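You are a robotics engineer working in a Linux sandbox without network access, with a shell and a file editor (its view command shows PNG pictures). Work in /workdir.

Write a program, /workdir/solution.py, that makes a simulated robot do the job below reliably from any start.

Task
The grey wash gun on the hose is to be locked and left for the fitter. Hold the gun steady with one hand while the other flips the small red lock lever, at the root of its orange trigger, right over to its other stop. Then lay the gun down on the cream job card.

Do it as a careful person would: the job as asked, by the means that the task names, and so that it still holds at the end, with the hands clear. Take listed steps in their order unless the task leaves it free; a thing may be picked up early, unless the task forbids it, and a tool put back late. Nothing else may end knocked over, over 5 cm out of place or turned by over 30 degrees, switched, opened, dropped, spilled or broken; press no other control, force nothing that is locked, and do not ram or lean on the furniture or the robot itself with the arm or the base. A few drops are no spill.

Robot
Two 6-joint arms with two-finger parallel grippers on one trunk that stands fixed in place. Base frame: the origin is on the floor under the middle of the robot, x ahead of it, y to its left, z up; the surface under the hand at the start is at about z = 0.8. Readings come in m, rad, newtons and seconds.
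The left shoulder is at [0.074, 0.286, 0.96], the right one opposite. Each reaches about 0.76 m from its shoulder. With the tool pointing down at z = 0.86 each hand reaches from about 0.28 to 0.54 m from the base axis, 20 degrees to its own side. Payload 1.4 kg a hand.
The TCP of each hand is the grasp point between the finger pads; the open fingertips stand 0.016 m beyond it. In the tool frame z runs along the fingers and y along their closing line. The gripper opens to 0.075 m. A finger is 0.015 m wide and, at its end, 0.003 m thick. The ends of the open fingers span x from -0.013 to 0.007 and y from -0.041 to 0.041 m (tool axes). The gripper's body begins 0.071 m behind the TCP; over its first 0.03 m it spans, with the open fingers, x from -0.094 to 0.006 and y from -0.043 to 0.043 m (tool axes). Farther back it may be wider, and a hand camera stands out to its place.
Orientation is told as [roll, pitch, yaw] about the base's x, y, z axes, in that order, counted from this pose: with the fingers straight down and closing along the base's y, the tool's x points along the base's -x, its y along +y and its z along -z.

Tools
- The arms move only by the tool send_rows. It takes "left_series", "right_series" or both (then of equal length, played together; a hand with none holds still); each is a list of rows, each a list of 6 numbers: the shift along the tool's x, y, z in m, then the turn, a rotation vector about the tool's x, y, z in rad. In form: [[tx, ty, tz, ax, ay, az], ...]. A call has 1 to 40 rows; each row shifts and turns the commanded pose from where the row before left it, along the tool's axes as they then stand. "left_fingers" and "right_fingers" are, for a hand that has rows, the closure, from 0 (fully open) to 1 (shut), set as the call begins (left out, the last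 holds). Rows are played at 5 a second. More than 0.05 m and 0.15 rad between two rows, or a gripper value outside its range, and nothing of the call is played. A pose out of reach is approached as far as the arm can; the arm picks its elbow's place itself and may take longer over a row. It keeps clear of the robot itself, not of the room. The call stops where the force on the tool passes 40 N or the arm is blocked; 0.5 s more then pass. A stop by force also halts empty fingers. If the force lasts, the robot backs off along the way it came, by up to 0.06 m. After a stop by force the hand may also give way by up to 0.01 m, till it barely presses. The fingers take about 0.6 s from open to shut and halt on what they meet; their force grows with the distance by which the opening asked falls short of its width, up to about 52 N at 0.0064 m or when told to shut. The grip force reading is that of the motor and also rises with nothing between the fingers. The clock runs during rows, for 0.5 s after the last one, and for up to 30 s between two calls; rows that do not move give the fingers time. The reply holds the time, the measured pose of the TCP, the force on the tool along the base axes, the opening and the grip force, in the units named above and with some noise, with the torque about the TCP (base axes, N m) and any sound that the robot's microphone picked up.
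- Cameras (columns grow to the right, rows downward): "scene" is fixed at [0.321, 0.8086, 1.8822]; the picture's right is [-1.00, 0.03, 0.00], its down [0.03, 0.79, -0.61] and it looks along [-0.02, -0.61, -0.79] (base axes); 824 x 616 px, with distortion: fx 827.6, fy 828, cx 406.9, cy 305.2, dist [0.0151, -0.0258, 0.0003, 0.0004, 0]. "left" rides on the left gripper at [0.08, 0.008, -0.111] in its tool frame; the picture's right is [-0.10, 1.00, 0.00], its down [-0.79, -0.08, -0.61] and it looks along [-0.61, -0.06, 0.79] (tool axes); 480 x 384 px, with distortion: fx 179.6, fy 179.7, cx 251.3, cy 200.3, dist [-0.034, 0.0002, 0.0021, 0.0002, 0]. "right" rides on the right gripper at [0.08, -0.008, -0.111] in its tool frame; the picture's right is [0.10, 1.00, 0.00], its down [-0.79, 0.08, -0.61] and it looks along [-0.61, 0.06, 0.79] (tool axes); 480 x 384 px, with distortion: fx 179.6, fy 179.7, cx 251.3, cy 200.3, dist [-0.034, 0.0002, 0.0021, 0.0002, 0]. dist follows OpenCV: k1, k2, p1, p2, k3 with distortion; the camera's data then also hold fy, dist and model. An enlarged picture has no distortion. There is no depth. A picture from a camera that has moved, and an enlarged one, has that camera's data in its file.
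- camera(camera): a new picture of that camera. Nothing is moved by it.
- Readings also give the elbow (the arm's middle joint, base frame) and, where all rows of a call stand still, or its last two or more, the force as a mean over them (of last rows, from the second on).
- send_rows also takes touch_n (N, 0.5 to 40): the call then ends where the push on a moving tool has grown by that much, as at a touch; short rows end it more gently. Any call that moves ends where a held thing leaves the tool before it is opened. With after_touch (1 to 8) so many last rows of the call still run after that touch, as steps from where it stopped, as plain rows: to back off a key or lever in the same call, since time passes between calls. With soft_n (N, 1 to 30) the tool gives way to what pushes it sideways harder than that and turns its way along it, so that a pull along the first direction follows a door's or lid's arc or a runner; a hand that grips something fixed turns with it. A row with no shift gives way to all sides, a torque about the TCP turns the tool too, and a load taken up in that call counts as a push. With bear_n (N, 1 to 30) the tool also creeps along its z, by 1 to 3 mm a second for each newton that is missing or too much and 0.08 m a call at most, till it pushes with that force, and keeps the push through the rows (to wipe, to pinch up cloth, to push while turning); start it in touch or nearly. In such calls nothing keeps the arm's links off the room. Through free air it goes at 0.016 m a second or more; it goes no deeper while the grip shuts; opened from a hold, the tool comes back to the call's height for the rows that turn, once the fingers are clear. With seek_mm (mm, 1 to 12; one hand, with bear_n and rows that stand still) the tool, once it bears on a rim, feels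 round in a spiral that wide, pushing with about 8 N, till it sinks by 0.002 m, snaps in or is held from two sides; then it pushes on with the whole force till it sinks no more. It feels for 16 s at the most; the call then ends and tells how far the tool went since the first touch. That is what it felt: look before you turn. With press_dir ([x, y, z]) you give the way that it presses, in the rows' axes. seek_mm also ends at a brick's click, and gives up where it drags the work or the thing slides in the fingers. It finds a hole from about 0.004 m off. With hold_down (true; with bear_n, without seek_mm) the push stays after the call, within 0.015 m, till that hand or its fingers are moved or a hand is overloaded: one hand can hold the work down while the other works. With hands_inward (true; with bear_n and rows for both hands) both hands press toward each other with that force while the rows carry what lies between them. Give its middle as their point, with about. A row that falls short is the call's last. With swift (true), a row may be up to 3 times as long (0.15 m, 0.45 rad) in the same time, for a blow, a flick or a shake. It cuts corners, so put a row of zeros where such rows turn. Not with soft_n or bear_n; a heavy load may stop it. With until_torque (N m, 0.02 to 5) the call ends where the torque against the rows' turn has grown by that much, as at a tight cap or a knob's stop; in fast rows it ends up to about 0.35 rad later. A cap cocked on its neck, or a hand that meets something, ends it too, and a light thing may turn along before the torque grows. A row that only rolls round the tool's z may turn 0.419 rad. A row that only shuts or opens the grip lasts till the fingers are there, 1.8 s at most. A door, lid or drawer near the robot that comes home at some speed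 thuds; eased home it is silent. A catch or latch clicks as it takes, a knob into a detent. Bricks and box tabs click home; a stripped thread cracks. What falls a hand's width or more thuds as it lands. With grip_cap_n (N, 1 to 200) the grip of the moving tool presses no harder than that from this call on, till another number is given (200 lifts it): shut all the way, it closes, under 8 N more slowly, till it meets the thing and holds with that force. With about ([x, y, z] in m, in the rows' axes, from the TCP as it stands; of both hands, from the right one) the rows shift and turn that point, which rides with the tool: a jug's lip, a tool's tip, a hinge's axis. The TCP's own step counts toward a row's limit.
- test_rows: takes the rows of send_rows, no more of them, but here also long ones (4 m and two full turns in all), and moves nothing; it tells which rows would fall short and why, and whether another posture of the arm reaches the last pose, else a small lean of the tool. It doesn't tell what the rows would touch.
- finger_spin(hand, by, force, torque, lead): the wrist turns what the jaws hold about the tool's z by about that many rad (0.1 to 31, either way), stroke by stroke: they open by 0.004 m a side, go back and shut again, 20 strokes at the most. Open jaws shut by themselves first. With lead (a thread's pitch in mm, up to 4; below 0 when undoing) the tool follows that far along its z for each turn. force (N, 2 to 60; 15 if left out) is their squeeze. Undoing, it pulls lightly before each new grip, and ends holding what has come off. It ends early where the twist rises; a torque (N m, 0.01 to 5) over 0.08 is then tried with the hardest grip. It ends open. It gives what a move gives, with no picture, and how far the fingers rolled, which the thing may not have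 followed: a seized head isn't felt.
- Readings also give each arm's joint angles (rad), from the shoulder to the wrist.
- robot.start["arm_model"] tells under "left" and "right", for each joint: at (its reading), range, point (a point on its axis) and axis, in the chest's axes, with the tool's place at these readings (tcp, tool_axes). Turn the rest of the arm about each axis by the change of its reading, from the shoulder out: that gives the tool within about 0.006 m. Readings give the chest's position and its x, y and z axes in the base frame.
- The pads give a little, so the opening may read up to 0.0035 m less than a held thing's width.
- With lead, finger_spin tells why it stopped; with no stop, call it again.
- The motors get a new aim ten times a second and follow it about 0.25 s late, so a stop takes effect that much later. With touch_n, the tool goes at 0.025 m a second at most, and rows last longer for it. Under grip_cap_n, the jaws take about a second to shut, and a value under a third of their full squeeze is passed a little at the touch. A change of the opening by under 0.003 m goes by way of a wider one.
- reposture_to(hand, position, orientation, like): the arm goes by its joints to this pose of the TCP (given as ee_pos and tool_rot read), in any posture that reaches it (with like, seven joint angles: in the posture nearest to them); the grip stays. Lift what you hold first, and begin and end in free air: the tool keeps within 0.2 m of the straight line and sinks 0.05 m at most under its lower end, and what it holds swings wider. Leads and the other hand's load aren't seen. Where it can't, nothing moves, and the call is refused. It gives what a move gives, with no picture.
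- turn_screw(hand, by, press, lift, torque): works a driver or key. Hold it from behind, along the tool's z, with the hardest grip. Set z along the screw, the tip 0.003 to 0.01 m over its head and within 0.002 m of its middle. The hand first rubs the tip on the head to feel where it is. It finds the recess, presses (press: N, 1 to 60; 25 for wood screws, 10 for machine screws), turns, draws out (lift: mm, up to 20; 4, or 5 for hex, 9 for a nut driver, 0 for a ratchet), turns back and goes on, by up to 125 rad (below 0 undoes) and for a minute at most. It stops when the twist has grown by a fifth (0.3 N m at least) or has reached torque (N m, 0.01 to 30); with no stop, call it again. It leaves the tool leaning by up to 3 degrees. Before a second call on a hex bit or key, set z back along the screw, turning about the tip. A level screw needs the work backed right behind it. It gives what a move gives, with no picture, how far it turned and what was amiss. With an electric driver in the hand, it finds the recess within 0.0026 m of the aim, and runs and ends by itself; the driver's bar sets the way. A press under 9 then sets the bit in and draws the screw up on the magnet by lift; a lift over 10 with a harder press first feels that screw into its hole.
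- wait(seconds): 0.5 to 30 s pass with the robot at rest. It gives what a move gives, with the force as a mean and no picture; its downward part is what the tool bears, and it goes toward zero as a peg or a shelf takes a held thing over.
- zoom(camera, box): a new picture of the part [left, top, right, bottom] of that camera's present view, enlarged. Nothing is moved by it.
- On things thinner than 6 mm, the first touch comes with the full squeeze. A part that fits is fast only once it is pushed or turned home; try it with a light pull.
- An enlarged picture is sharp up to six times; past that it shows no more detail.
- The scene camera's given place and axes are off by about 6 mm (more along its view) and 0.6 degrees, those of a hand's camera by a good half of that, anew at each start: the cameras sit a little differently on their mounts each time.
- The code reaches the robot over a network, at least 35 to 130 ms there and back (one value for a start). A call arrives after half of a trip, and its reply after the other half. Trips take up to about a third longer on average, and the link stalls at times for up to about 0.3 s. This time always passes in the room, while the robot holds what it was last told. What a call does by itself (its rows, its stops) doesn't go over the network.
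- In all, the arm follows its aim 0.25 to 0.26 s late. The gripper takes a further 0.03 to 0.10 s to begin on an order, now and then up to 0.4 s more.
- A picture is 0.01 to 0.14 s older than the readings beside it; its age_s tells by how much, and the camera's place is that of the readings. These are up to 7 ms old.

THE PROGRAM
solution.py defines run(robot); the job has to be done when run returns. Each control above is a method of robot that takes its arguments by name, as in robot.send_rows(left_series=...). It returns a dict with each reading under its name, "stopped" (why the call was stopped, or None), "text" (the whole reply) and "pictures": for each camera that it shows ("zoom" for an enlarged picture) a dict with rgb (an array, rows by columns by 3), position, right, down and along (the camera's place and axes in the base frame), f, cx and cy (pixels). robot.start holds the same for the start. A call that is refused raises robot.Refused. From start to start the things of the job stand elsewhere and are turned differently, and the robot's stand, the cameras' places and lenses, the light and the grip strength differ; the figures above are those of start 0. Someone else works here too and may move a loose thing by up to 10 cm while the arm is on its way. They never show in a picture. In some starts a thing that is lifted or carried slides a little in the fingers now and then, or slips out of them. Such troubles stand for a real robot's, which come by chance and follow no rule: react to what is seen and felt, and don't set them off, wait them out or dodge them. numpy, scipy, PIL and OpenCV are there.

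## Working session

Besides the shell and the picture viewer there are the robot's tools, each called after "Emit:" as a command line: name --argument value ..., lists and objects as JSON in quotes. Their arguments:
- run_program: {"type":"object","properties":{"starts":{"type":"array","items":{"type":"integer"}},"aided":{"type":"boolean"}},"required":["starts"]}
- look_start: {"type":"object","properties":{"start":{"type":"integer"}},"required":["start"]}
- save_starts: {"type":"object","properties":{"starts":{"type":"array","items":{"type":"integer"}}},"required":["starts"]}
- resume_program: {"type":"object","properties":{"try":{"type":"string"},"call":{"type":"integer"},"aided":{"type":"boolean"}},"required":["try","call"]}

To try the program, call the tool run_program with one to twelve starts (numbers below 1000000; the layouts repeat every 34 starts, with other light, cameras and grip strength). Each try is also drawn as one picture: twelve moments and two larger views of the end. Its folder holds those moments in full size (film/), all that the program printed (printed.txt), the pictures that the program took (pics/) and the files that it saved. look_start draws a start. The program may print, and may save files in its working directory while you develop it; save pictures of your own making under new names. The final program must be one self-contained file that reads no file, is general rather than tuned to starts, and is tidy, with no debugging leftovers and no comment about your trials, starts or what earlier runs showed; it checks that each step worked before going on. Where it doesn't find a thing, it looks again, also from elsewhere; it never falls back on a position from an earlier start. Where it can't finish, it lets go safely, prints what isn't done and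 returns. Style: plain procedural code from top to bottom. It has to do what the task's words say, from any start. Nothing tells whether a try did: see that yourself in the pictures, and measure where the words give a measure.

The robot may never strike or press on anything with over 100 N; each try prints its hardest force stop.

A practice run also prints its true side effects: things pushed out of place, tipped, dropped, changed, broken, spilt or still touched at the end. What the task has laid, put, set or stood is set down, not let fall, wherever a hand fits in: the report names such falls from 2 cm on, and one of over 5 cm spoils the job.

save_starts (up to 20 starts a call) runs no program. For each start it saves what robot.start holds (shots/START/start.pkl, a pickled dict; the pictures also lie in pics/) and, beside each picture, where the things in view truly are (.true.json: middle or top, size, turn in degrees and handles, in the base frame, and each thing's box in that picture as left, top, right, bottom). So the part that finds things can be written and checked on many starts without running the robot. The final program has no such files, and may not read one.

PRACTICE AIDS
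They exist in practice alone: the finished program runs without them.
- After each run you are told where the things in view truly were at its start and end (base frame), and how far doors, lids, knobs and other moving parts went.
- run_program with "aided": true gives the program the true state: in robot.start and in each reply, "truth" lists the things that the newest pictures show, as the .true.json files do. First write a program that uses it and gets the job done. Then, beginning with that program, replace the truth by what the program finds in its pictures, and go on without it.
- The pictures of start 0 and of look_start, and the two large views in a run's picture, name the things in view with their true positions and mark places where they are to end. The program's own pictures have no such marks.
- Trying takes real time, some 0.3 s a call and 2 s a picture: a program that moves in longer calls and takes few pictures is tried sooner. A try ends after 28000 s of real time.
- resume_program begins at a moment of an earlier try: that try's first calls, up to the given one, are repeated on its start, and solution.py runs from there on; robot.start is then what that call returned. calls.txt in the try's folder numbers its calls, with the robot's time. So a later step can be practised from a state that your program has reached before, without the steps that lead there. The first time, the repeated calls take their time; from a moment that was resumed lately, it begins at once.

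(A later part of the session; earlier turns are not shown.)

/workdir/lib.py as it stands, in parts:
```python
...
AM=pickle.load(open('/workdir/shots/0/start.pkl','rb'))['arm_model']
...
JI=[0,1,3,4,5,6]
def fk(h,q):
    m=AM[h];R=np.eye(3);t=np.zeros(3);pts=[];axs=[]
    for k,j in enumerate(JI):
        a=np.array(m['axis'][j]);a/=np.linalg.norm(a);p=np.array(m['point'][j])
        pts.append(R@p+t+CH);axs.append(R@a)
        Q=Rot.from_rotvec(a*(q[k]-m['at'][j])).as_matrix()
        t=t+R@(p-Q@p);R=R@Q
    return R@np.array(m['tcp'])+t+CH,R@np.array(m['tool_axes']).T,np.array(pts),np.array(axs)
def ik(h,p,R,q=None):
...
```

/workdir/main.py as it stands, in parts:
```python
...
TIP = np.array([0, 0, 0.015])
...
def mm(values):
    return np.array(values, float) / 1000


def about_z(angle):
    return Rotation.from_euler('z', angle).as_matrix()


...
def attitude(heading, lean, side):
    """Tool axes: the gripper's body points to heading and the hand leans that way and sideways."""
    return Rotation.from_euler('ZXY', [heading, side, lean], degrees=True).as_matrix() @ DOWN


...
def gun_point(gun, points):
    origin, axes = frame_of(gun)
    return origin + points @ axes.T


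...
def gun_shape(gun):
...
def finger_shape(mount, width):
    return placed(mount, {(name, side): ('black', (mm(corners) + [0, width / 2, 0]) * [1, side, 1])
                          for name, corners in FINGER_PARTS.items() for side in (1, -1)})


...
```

View /workdir/v/m1.png

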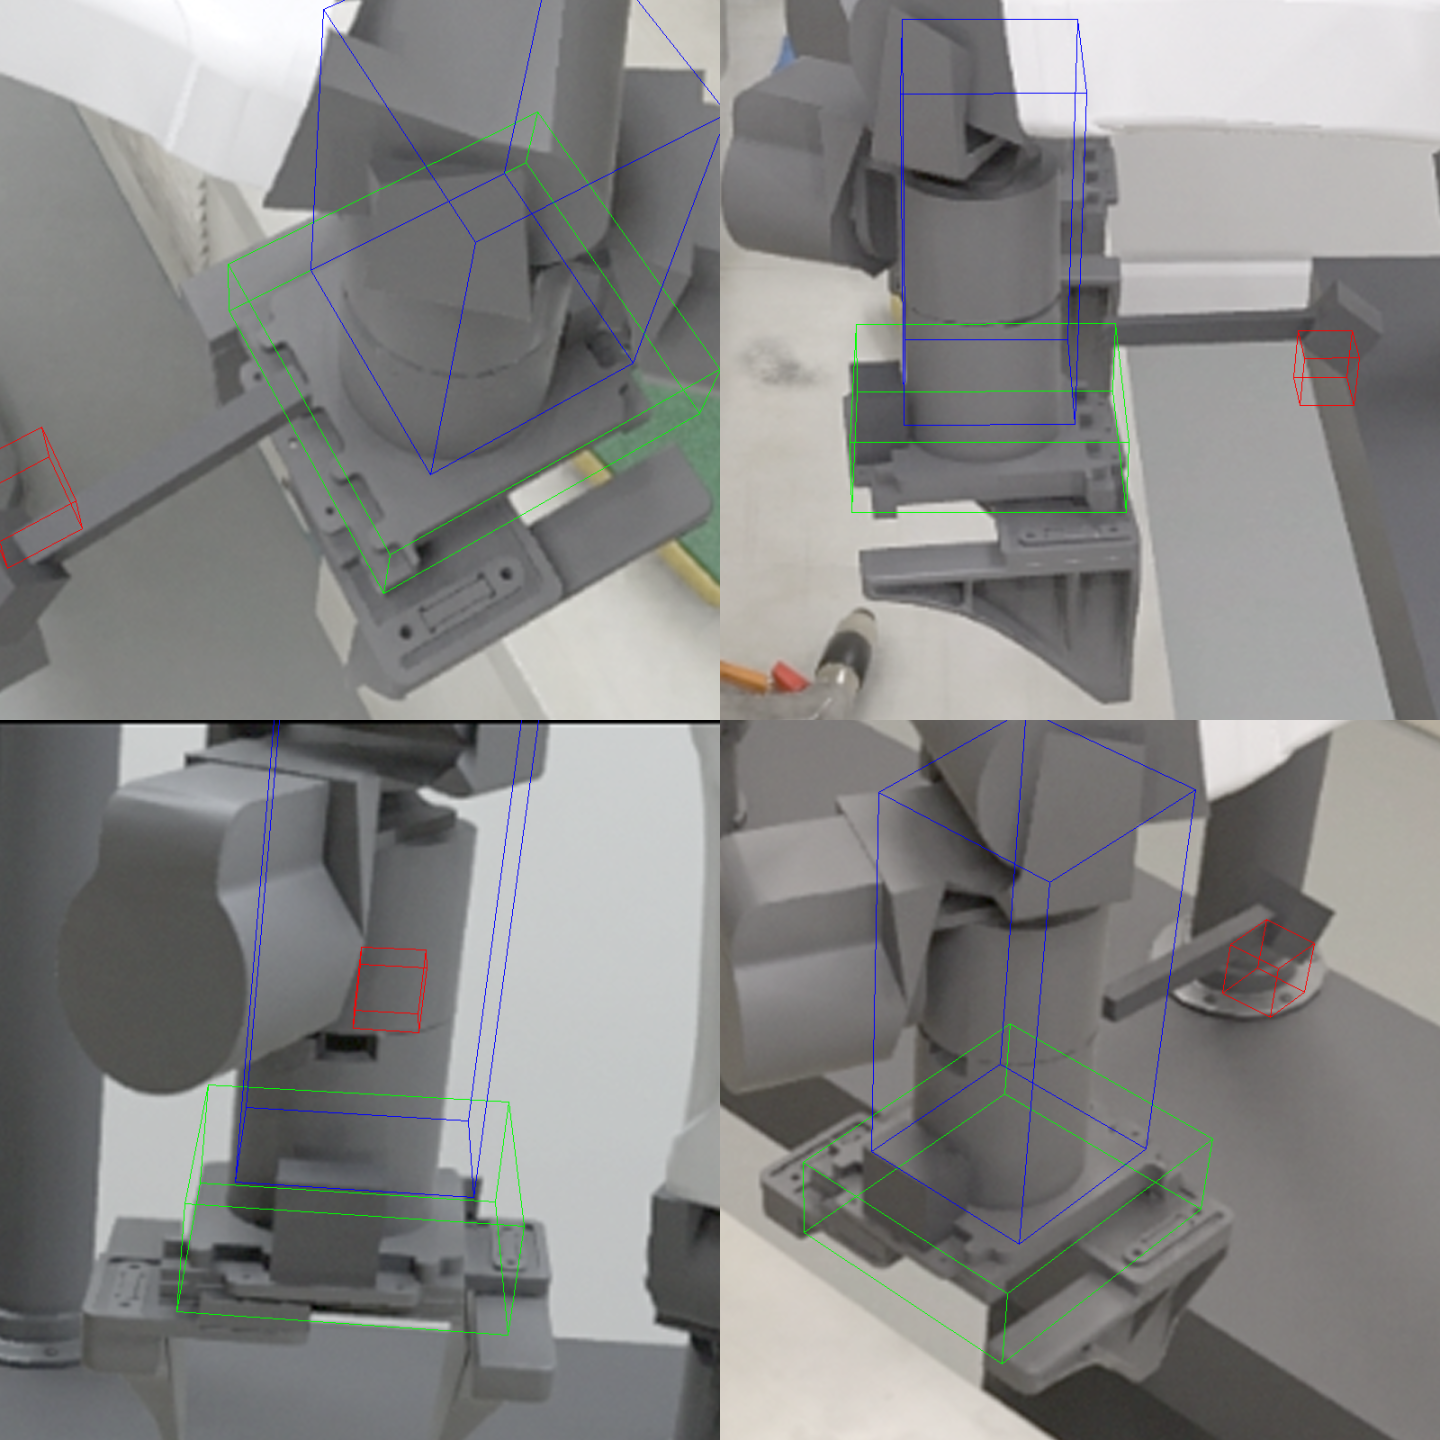

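```bash
cd /workdir && cat > clash.py <<'E'
from lib import fk,ik,AM,JI
from main import *
from scipy.spatial import cKDTree
rng=np.random.default_rng(0)
def surf(V,d=0.003):
    h=ConvexHull(V);out=[V]
    for t in V[h.simplices]:
        n=int(max(np.linalg.norm(t[i]-t[i-1]) for i in range(3))/d)+1
        a,b=np.meshgrid(np.arange(n+1),np.arange(n+1));k=a+b<=n;a=a[k]/n;b=b[k]/n
        out.append(t[0]+a[:,None]*(t[1]-t[0])+b[:,None]*(t[2]-t[0]))
    P=np.vstack(out);_,i=np.unique(np.round(P/d*1.2).astype(int),axis=0,return_index=True)
    return P[i]
def box(lo,hi): return mm([[x,y,z] for x in(lo[0],hi[0]) for y in(lo[1],hi[1]) for z in(lo[2],hi[2])])
_c={}
def hand_cloud(w):
    if w not in _c:
        P=[surf(V,0.005) for c,V in finger_shape(np.zeros(6),w).values()]
        P+=[surf(box((-90,w*500,-71),(7,w*500+27,-50))*[1,s,1],0.006) for s in(1,-1)]+[surf(box((-94,-43,-88),(6,43,-71)),0.006)]
        _c[w]=np.vstack(P)
    return _c[w]
def seg(a,b,r): return np.c_[np.linspace(a,b,8),np.full(8,r)]
def arm(h,tip,R,w):
    t=tip-R@TIP;q,e,m=ik(h,t,R);_,_,pts,axs=fk(h,q)
    T=lambda *a:t+R@mm(a)
    c=T(-44,0,-166);o=pts[4]-c;o/=np.linalg.norm(o)
    S=np.vstack([seg(T(-44,0,-112),T(-44,0,-190),0.03),seg(T(5,0,-120),T(88,0,-120),0.007),seg(T(88,0,-120),T(88,0,-120),0.02),
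        seg(c,c+0.072*o,0.035),seg(pts[3]-0.02*axs[3],pts[3]+0.02*axs[3],0.038),seg(c+0.06*o,pts[3],0.03),seg(pts[3],pts[2],0.035)])
    return hand_cloud(w)@R.T+t,S,(m.min() if e<1e-3 else -1),q
def gap(A,B):
    ta,tb=cKDTree(A[0]),cKDTree(B[0])
    return min(ta.query(B[0])[0].min(),(ta.query(B[1][:,:3])[0]-B[1][:,3]).min(),(tb.query(A[1][:,:3])[0]-A[1][:,3]).min(),
      (np.linalg.norm(A[1][:,None,:3]-B[1][None,:,:3],axis=2)-A[1][:,None,3]-B[1][None,:,3]).min())
def door(A,p0):
    P=np.vstack([np.c_[A[0],np.zeros(len(A[0]))],A[1]]);d=P[:,:2]-p0
    a=np.hypot(np.maximum(0.09-d[:,0],0),np.maximum(d[:,1]+0.187,0))-P[:,3]
    b=np.sqrt((d[:,0]-0.056)**2+(d[:,1]+0.29)**2+np.maximum(0.99-P[:,2],0)**2)-P[:,3]-0.012
    return min(a.min(),b.min())
if __name__=='__main__':
    p0=np.array([0.399,-0.069])
    print('known contact',door(arm('right',np.array([.399,-.115,.90]),attitude(-80,25,12),0),p0),'known free',door(arm('right',np.array([.399,-.11,.87]),attitude(-85,18,15),0),p0))
    g=np.array([0.36,-0.08,0.812,0,0,0,0])
    for ll in(-20,-30):
      L=arm('left',gun_point(g,mm((43,25.7,-6))),attitude(-8,ll,0),0.045)
      print('left lean',ll,L[2])
      for head in(-70,-55,-40,-25,-10):
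        for lean in(-20,-5,10,25):
            row=[]
            for side in(20,30,40,50):
                R=attitude(head,lean,side)
                A=arm('right',gun_point(g,mm((12,-18,-6))),R,0);B=arm('right',gun_point(g,mm((5,-28,27))),R,0)
                cam=(R@(mm((80,-8,-111))-TIP)+mm((8,-24,-6)))*1000
                row.append(f"{gap(L,A)*1000:4.0f} {gap(L,B)*1000:4.0f} door{door(B,p0)*1000:4.0f} low{(A[0][:,2].min()-.8)*1000:3.0f} j{min(A[2],B[2]):5.2f}")
            print(head,lean,' | '.join(row),cam.round())
E
OMP_NUM_THREADS=1 python3 clash.py
```

```text
known contact 0.011216358870961618 known free 0.050509260664195255
left lean -20 0.7782638437532365
-70 -20  -46  -36 door 138 low  4 j 0.14 |  -14  -17 door 148 low  4 j 0.12 |  -14   -7 door 158 low  4 j 0.12 |    3   -6 door 168 low  5 j 0.13 [-103.   62.   46.]
-70 -5  -28   -9 door 111 low  5 j 0.32 |  -23    6 door 122 low  5 j 0.31 |  -25   -0 door 133 low  5 j 0.31 |   -7    1 door 143 low  5 j 0.25 [-113.   28.   64.]
-70 10   -2   10 door  86 low  5 j 0.46 |    2   13 door  97 low  5 j 0.46 |    1   17 door 107 low  5 j 0.41 |   12   20 door 117 low  5 j 0.26 [-116.   -8.   77.]
-70 25   15   13 door  38 low  4 j 0.60 |   18   16 door  58 low  4 j 0.60 |   24   18 door  82 low  4 j 0.48 |   26   21 door  90 low -2 j 0.35 [-110.  -46.   83.]
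-55 -20  -36  -28 door 132 low  4 j 0.47 |  -16   -8 door 136 low  4 j 0.46 |   -3   -3 door 141 low  4 j 0.43 |   11    6 door 148 low  5 j 0.26 [-121.   30.   46.]
-55 -5  -29  -11 door 107 low  5 j 0.61 |  -16   12 door 109 low  5 j 0.62 |   -2   18 door 115 low  5 j 0.44 |   16   20 door 121 low  5 j 0.27 [-123.   -5.   64.]
-55 10    2   10 door  63 low  5 j 0.76 |    8   15 door  70 low  5 j 0.70 |   17   18 door  86 low  5 j 0.53 |   26   21 door  94 low  5 j 0.38 [-115.  -41.   77.]
-55 25   11   13 door  13 low  4 j 0.91 |   19   16 door  19 low  4 j 0.85 |   25   19 door  35 low  4 j 0.70 |   26   21 door  55 low -2 j 0.56 [-100.  -76.   83.]
-40 -20  -28  -11 door 128 low  4 j 0.77 |   -1   12 door 128 low  4 j 0.58 |   15   19 door 128 low  4 j 0.41 |   26   21 door 129 low  5 j 0.25 [-131.   -5.   46.]
-40 -5  -33  -14 door 101 low  5 j 0.87 |    1   15 door  97 low  5 j 0.69 |   16   19 door 102 low  5 j 0.52 |   26   21 door 105 low  5 j 0.37 [-123.  -39.   64.]
-40 10    1   11 door  49 low  5 j 0.97 |    9   15 door  41 low  5 j 0.86 |   18   19 door  45 low  5 j 0.71 |   26   22 door  59 low  5 j 0.57 [-107.  -72.   77.]
-40 25    5   13 door  14 low  4 j 0.75 |   16   16 door  -3 low  4 j 0.87 |   26   19 door  -8 low  4 j 0.75 |   26   22 door   4 low -2 j 0.63 [ -83. -102.   83.]
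-25 -20  -26   -3 door 115 low  4 j 0.76 |    6   16 door 113 low  4 j 0.60 |   19   19 door 113 low  4 j 0.46 |   26   22 door 113 low  5 j 0.33 [-131.  -42.   46.]
-25 -5  -31  -16 door  87 low  5 j 0.95 |    1   14 door  70 low  5 j 0.79 |   18   19 door  65 low  5 j 0.66 |   26   22 door  70 low  5 j 0.54 [-115.  -73.   64.]
-25 10    1   10 door  50 low  5 j 0.82 |    9   16 door  26 low  5 j 1.01 |   20   19 door  11 low  5 j 0.87 |   25   22 door  11 low  5 j 0.72 [ -90. -100.   77.]
-25 25    1   12 door   6 low  4 j 0.52 |   10   16 door   3 low  4 j 0.66 |   23   20 door -12 low  4 j 0.73 |   24   22 door -29 low -2 j 0.59 [ -60. -123.   83.]
-10 -20  -29   -6 door 100 low  4 j 0.79 |    2   16 door  94 low  4 j 0.67 |   20   19 door  87 low  4 j 0.56 |   26   22 door  86 low  5 j 0.47 [-121.  -77.   46.]
-10 -5  -25  -16 door  78 low  5 j 0.99 |    5   13 door  51 low  5 j 0.94 |   19   19 door  32 low  5 j 0.84 |   24   22 door  24 low  5 j 0.75 [ -98. -103.   64.]
-10 10  -17    3 door  42 low  5 j 0.66 |    1   13 door  31 low  5 j 0.79 |   16   19 door   5 low  5 j 0.82 |   23   22 door -19 low  5 j 0.66 [ -67. -123.   77.]
-10 25    0    1 door  27 low  4 j 0.30 |    1    2 door   3 low  4 j 0.39 |   11   14 door -18 low  4 j 0.45 |   21   21 door -33 low -2 j 0.48 [ -32. -137.   83.]
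left lean -30 1.0406295175222902
-70 -20  -63  -54 door 138 low  4 j 0.14 |  -39  -25 door 148 low  4 j 0.12 |  -10   -7 door 158 low  4 j 0.12 |  -23   -7 door 168 low  5 j 0.13 [-103.   62.   46.]
-70 -5  -49  -32 door 111 low  5 j 0.32 |  -19   -4 door 122 low  5 j 0.31 |  -16    7 door 133 low  5 j 0.31 |  -23    9 door 143 low  5 j 0.25 [-113.   28.   64.]
-70 10    0    4 door  86 low  5 j 0.46 |    6    9 door  97 low  5 j 0.46 |   11   10 door 107 low  5 j 0.41 |   11   12 door 117 low  5 j 0.26 [-116.   -8.   77.]
-70 25   13   13 door  38 low  4 j 0.60 |   19   13 door  58 low  4 j 0.60 |   21   13 door  82 low  4 j 0.48 |   24   15 door  90 low -2 j 0.35 [-110.  -46.   83.]
-55 -20  -57  -37 door 132 low  4 j 0.47 |  -25   -7 door 136 low  4 j 0.46 |  -25    0 door 141 low  4 j 0.43 |  -14   -1 door 148 low  5 j 0.26 [-121.   30.   46.]
-55 -5  -40  -24 door 107 low  5 j 0.61 |  -14    1 door 109 low  5 j 0.62 |   -0    9 door 115 low  5 j 0.44 |    6   12 door 121 low  5 j 0.27 [-123.   -5.   64.]
-55 10    2    9 door  63 low  5 j 0.76 |    8   10 door  70 low  5 j 0.70 |   14   12 door  86 low  5 j 0.53 |   21   14 door  94 low  5 j 0.38 [-115.  -41.   77.]
-55 25   12   13 door  13 low  4 j 0.91 |   19   14 door  19 low  4 j 0.85 |   24   15 door  35 low  4 j 0.70 |   24   16 door  55 low -2 j 0.56 [-100.  -76.   83.]
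-40 -20  -51  -26 door 128 low  4 j 0.77 |  -17    0 door 128 low  4 j 0.58 |   -0   11 door 128 low  4 j 0.41 |   13   13 door 129 low  5 j 0.25 [-131.   -5.   46.]
-40 -5  -26  -13 door 101 low  5 j 0.87 |   -4    9 door  97 low  5 j 0.69 |    9   12 door 102 low  5 j 0.52 |   20   14 door 105 low  5 j 0.37 [-123.  -39.   64.]
-40 10    1   10 door  49 low  5 j 0.97 |    9   12 door  41 low  5 j 0.86 |   17   14 door  45 low  5 j 0.71 |   24   16 door  59 low  5 j 0.57 [-107.  -72.   77.]
-40 25    4   13 door  14 low  4 j 0.75 |   16   14 door  -3 low  4 j 0.87 |   24   16 door  -8 low  4 j 0.75 |   24   17 door   4 low -2 j 0.63 [ -83. -102.   83.]
-25 -20  -49  -23 door 115 low  4 j 0.76 |  -14    5 door 113 low  4 j 0.60 |   12   13 door 113 low  4 j 0.46 |   23   15 door 113 low  5 j 0.33 [-131.  -42.   46.]
-25 -5  -12   -5 door  87 low  5 j 0.95 |    4   11 door  70 low  5 j 0.79 |   14   14 door  65 low  5 j 0.66 |   24   16 door  70 low  5 j 0.54 [-115.  -73.   64.]
-25 10    0   11 door  50 low  5 j 0.82 |    8   13 door  26 low  5 j 1.01 |   20   15 door  11 low  5 j 0.87 |   24   17 door  11 low  5 j 0.72 [ -90. -100.   77.]
-25 25    1    9 door   6 low  4 j 0.52 |   10   15 door   3 low  4 j 0.66 |   23   17 door -12 low  4 j 0.73 |   23   18 door -29 low -2 j 0.59 [ -60. -123.   83.]
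-10 -20  -40  -17 door 100 low  4 j 0.79 |   -5   11 door  94 low  4 j 0.67 |   17   16 door  87 low  4 j 0.56 |   24   18 door  86 low  5 j 0.47 [-121.  -77.   46.]
-10 -5   -4   -2 door  78 low  5 j 0.99 |    7   14 door  51 low  5 j 0.94 |   18   16 door  32 low  5 j 0.84 |   24   18 door  24 low  5 j 0.75 [ -98. -103.   64.]
-10 10   -5    2 door  42 low  5 j 0.66 |    3   12 door  31 low  5 j 0.79 |   18   17 door   5 low  5 j 0.82 |   22   18 door -19 low  5 j 0.66 [ -67. -123.   77.]
-10 25    0    1 door  27 low  4 j 0.30 |    1    6 door   3 low  4 j 0.39 |   14   17 door -18 low  4 j 0.45 |   21   19 door -33 low -2 j 0.48 [ -32. -137.   83.]
```

```bash
cd /workdir && cat > t.py <<'E'
from clash import *
np.set_printoptions(precision=1,suppress=True,linewidth=190)
G=gun_shape(np.zeros(7));G['nozzle']=('',np.vstack([G['nozzle'][1],G['nozzle'][1]*[1,1,1]+mm((-3,-14,0))]))
EQ={k:ConvexHull(v[1]).equations for k,v in G.items()}
FC=np.vstack([surf(V,0.0015) for c,V in finger_shape(np.zeros(6),0).values()]);FC=FC[FC[:,2]>-0.035]-TIP
def dist(P,k,a=0):
    e=EQ[k];P=P@about_z(a)
    return (P@e[:,:3].T+e[:,3]).max(1).min()*1000
p0=np.array([0.399,-0.069]);g=np.array([0.35,-0.07,0.812,0,0,0,0])
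L=arm('left',gun_point(g,mm((43,25.7,-6))),attitude(-8,-25,0),0.045)
for head in(-90,-80,-70,-60):
  for lean in(20,26,32):
    for side in(22,30,38):
        R=attitude(head,lean,side);F=FC@R.T;F=F[F[:,2]<0.025]
        up=-R[:,2]
        A=arm('right',gun_point(g,mm((15,-18,-4))),R,0);B=arm('right',gun_point(g,mm((6,-31,-4))+0.04*up),R,0)
        best=max((min(min(dist(F+mm((x,y,-4)),k) for k in('sleeve','collar','nozzle')),dist(F+mm((x,y,-4)),'lever')),x,y) for x in range(2,12,1) for y in(-33,))
        cam=(R@(mm((80,-8,-111))-TIP)+mm((8,-24,-4)))*1000
        print(head,lean,side,f"gap {gap(L,A)*1000:3.0f} {gap(L,B)*1000:3.0f} door{min(door(B,p0),door(A,p0))*1000:4.0f} low{(A[0][:,2].min()-.8)*1000:3.0f} j{min(A[2],B[2]):5.2f} entry",np.array(best),'up',up.round(2)*10,'cam',cam.round())
E
OMP_NUM_THREADS=1 python3 t.py
```

```text
-90 20 22 gap   8  27 door 114 low  7 j 0.10 entry [  7.   6. -33.] up [-3.5 -3.4  8.7] cam [-54.   8. 128.]
-90 20 30 gap  10  31 door 122 low  7 j 0.10 entry [  6.3   8.  -33. ] up [-4.7 -3.4  8.1] cam [-72.   8. 118.]
-90 20 38 gap   9  36 door 130 low  6 j 0.12 entry [  4.2  11.  -33. ] up [-5.8 -3.4  7.4] cam [-88.   8. 106.]
-90 26 22 gap  12  31 door 103 low  6 j 0.15 entry [  7.3   6.  -33. ] up [-3.4 -4.4  8.3] cam [-55.  -7. 131.]
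-90 26 30 gap  16  35 door 114 low  6 j 0.15 entry [  6.   8. -33.] up [-4.5 -4.4  7.8] cam [-73.  -7. 120.]
-90 26 38 gap  17  39 door 121 low  6 j 0.17 entry [  3.7  11.  -33. ] up [-5.5 -4.4  7.1] cam [-90.  -7. 108.]
-90 32 22 gap  20  35 door  90 low  5 j 0.19 entry [  7.6   6.  -33. ] up [-3.2 -5.3  7.9] cam [-55. -23. 131.]
-90 32 30 gap  20  38 door 107 low  1 j 0.19 entry [  6.   9. -33.] up [-4.2 -5.3  7.3] cam [-74. -23. 121.]
-90 32 38 gap  21  42 door 113 low -3 j 0.19 entry [  3.4  11.  -33. ] up [-5.2 -5.3  6.7] cam [-90. -23. 109.]
-80 20 22 gap  12  28 door  94 low  7 j 0.31 entry [  7.6   7.  -33. ] up [-2.9 -4.   8.7] cam [-59.  -3. 128.]
-80 20 30 gap  12  32 door 106 low  7 j 0.31 entry [  6.9   8.  -33. ] up [-4.  -4.2  8.1] cam [-76.  -6. 118.]
-80 20 38 gap  14  37 door 113 low  6 j 0.27 entry [  5.7  10.  -33. ] up [-5.1 -4.4  7.4] cam [-92.  -9. 106.]
-80 26 22 gap  17  32 door  77 low  6 j 0.36 entry [  7.9   7.  -33. ] up [-2.6 -4.9  8.3] cam [-57. -19. 131.]
-80 26 30 gap  18  36 door  95 low  6 j 0.36 entry [  7.5   8.  -33. ] up [-3.7 -5.1  7.8] cam [-75. -22. 120.]
-80 26 38 gap  19  40 door 104 low  6 j 0.29 entry [  6.3  10.  -33. ] up [-4.7 -5.3  7.1] cam [-91. -25. 108.]
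-80 32 22 gap  20  36 door  61 low  5 j 0.41 entry [  8.3   7.  -33. ] up [-2.2 -5.8  7.9] cam [-55. -34. 131.]
-80 32 30 gap  21  39 door  79 low  1 j 0.41 entry [  7.9   8.  -33. ] up [-3.3 -6.   7.3] cam [-72. -37. 121.]
-80 32 38 gap  21  43 door  96 low -3 j 0.32 entry [  6.8  10.  -33. ] up [-4.2 -6.1  6.7] cam [-89. -40. 109.]
-70 20 22 gap  11  30 door  67 low  7 j 0.52 entry [  8.3   7.  -33. ] up [-2.1 -4.4  8.7] cam [-61. -15. 128.]
-70 20 30 gap  14  34 door  86 low  7 j 0.52 entry [  7.5   8.  -33. ] up [-3.2 -4.8  8.1] cam [-78. -21. 118.]
-70 20 38 gap  16  39 door  99 low  6 j 0.37 entry [  6.8  10.  -33. ] up [-4.3 -5.2  7.4] cam [-93. -27. 106.]
-70 26 22 gap  16  33 door  48 low  6 j 0.57 entry [  8.8   7.  -33. ] up [-1.7 -5.3  8.3] cam [-57. -30. 131.]
-70 26 30 gap  19  37 door  67 low  6 j 0.56 entry [  8.3   8.  -33. ] up [-2.7 -5.7  7.8] cam [-74. -36. 120.]
-70 26 38 gap  21  41 door  82 low  6 j 0.42 entry [  7.3   9.  -33. ] up [-3.7 -6.   7.1] cam [-89. -42. 108.]
-70 32 22 gap  20  37 door  33 low  5 j 0.63 entry [  9.1   7.  -33. ] up [-1.2 -6.1  7.9] cam [-52. -45. 131.]
-70 32 30 gap  21  41 door  49 low  1 j 0.61 entry [  8.7   8.  -33. ] up [-2.2 -6.4  7.3] cam [-69. -51. 121.]
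-70 32 38 gap  22  44 door  64 low -3 j 0.48 entry [  7.6   9.  -33. ] up [-3.1 -6.8  6.7] cam [-85. -57. 109.]
-60 20 22 gap   9  31 door  41 low  7 j 0.72 entry [  8.8   7.  -33. ] up [-1.3 -4.7  8.7] cam [-62. -27. 128.]
-60 20 30 gap  15  35 door  59 low  7 j 0.65 entry [  8.3   8.  -33. ] up [-2.4 -5.3  8.1] cam [-77. -36. 118.]
-60 20 38 gap  18  40 door  72 low  6 j 0.50 entry [  7.4   9.  -33. ] up [-3.3 -5.9  7.4] cam [-91. -44. 106.]
-60 26 22 gap  14  34 door  20 low  6 j 0.78 entry [  9.   7. -33.] up [-0.7 -5.5  8.3] cam [-55. -41. 131.]
-60 26 30 gap  20  38 door  39 low  6 j 0.72 entry [  8.5   7.  -33. ] up [-1.7 -6.   7.8] cam [-71. -50. 120.]
-60 26 38 gap  22  43 door  52 low  6 j 0.58 entry [  7.8   8.  -33. ] up [-2.6 -6.6  7.1] cam [-85. -58. 108.]
-60 32 22 gap  19  38 door   3 low  5 j 0.85 entry [  8.7   7.  -33. ] up [-0.1 -6.2  7.9] cam [-47. -55. 131.]
-60 32 30 gap  22  41 door  22 low  1 j 0.80 entry [  8.5   7.  -33. ] up [-1.  -6.7  7.3] cam [-63. -64. 121.]
-60 32 38 gap  23  45 door  32 low -3 j 0.67 entry [  8.2   7.  -33. ] up [-1.9 -7.2  6.7] cam [-78. -72. 109.]
```

```bash
cd /workdir && cat > t.py <<'E'
from clash import *
np.set_printoptions(precision=1,suppress=True,linewidth=190)
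G=gun_shape(np.zeros(7))
EQ={k:ConvexHull(v[1]).equations for k,v in G.items()}
FC=np.vstack([surf(V,0.001) for c,V in finger_shape(np.zeros(6),0).values()]);FC=FC[FC[:,2]>-0.035]-TIP
def dist(P,k,a=0):
    e=EQ[k];P=P@about_z(a)
    return (P@e[:,:3].T+e[:,3]).max(1).min()*1000
def ang(F,p):
    for a in np.arange(-15,50,1.):
        if dist(F+mm(p),'lever',np.radians(a))>0: return a
    return 99
for A,z,pts in(((-85,18,15),-7,[(7.4,-26.7),(9,-25.2),(12.5,-22.1),(13.9,-21.6),(15.8,-20.5),(7.4,-25.4),(11.2,-22.5)]),):
    F=FC@attitude(*A).T;F=F[F[:,2]<0.025]
    print([ang(F,(*p,z)) for p in pts],'true 0.8 8.1 22 27.8 30 | 2.5 18.1')
F=FC@attitude(-80,27,28).T;F=F[F[:,2]<0.025]
print('x  ',list(range(4,22,2)))
for y in range(-33,-13,2):
    print(y,' '.join(f"{ang(F,(x,y,-4)):3.0f}/s{min(dist(F+mm((x,y,-4)),k) for k in('sleeve','collar','nozzle')):2.0f}/t{dist(F+mm((x,y,-4)),'trigger'):2.0f}" for x in range(4,22,2)))
for tip in((0.28,-0.21,0.95),(0.28,-0.29,0.95),(0.30,-0.21,0.94)):
    for A in((-80,27,28),(-8,-25,0),(0,0,0),(-44,0,14)): print(tip,A,arm('right',np.array(tip),attitude(*A),0)[2].round(2),arm('right',np.array(tip),attitude(*A),0)[1][24:32,:3].max(0)*100)
E
OMP_NUM_THREADS=1 python3 t.py
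```

```text
[np.float64(-7.0), np.float64(-1.0), np.float64(12.0), np.float64(16.0), np.float64(21.0), np.float64(-5.0), np.float64(9.0)] true 0.8 8.1 22 27.8 30 | 2.5 18.1
x   [4, 6, 8, 10, 12, 14, 16, 18, 20]
-33 -15/s 5/t20 -15/s 6/t19 -15/s 8/t18 -15/s10/t17 -15/s11/t16 -15/s13/t15 -15/s15/t14 -15/s17/t13 -15/s18/t12
-31 -15/s 4/t18 -15/s 6/t17 -14/s 8/t16 -15/s 9/t15 -15/s11/t14 -15/s13/t13 -15/s14/t12 -15/s16/t12 -15/s18/t11
-29 -15/s 4/t16 -15/s 5/t15 -12/s 7/t14  -8/s 9/t13  -4/s11/t13 -15/s12/t12 -15/s14/t11 -15/s16/t10 -15/s18/t 9
-27 -15/s 3/t15 -14/s 5/t14  -9/s 7/t13  -5/s 9/t12  -1/s10/t11   3/s12/t10 -15/s14/t 9 -15/s15/t 8 -15/s17/t 7
-25 -15/s 3/t14 -12/s 5/t13  -7/s 6/t11  -2/s 8/t10   2/s10/t 9   6/s12/t 8 -15/s13/t 7 -15/s15/t 6 -15/s17/t 5
-23 -14/s 3/t13  -9/s 4/t12  -4/s 6/t10   1/s 8/t 8   5/s 9/t 7   9/s11/t 6  13/s13/t 5 -15/s15/t 4 -15/s16/t 4
-21 -12/s 2/t13  -6/s 4/t11   0/s 6/t 9   5/s 7/t 8  10/s 9/t 6  14/s11/t 5  17/s12/t 4  20/s14/t 3 -15/s16/t 2
-19  -9/s 2/t12  -2/s 3/t10   5/s 5/t 9  10/s 7/t 7  14/s 9/t 5  18/s10/t 4  21/s12/t 2  24/s14/t 1 -15/s15/t-0
-17  -4/s 1/t11   4/s 3/t 9  10/s 5/t 8  16/s 7/t 6  20/s 8/t 5  24/s10/t 3  27/s12/t 1  29/s13/t-0 -15/s15/t-2
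-15   3/s 1/t10  11/s 3/t 9  18/s 4/t 7  23/s 6/t 6  27/s 8/t 4  30/s10/t 2  33/s11/t 1  35/s13/t-1 -15/s15/t-2
(0.28, -0.21, 0.95) (-80, 27, 28) 0.61 [ 30.3 -34.1 109.3]
(0.28, -0.21, 0.95) (-8, -25, 0) 0.59 [ 30.3 -17.4 115.9]
(0.28, -0.21, 0.95) (0, 0, 0) 0.28 [ 39.2 -18.7 113.2]
(0.28, -0.21, 0.95) (-44, 0, 14) 0.47 [ 35.1 -26.3 114. ]
(0.28, -0.29, 0.95) (-80, 27, 28) 0.46 [ 29.5 -42.1 107.5]
(0.28, -0.29, 0.95) (-8, -25, 0) 0.61 [ 30.9 -27.9 116.3]
(0.28, -0.29, 0.95) (0, 0, 0) 0.28 [ 39.6 -28.7 113.2]
(0.28, -0.29, 0.95) (-44, 0, 14) 0.41 [ 35.1 -35.2 113.5]
(0.3, -0.21, 0.94) (-80, 27, 28) 0.63 [ 32.3 -34.1 108.5]
(0.3, -0.21, 0.94) (-8, -25, 0) 0.66 [ 32.4 -17.6 114.9]
(0.3, -0.21, 0.94) (0, 0, 0) 0.31 [ 41.3 -18.8 112.2]
(0.3, -0.21, 0.94) (-44, 0, 14) 0.52 [ 37.1 -26.4 113. ]
```

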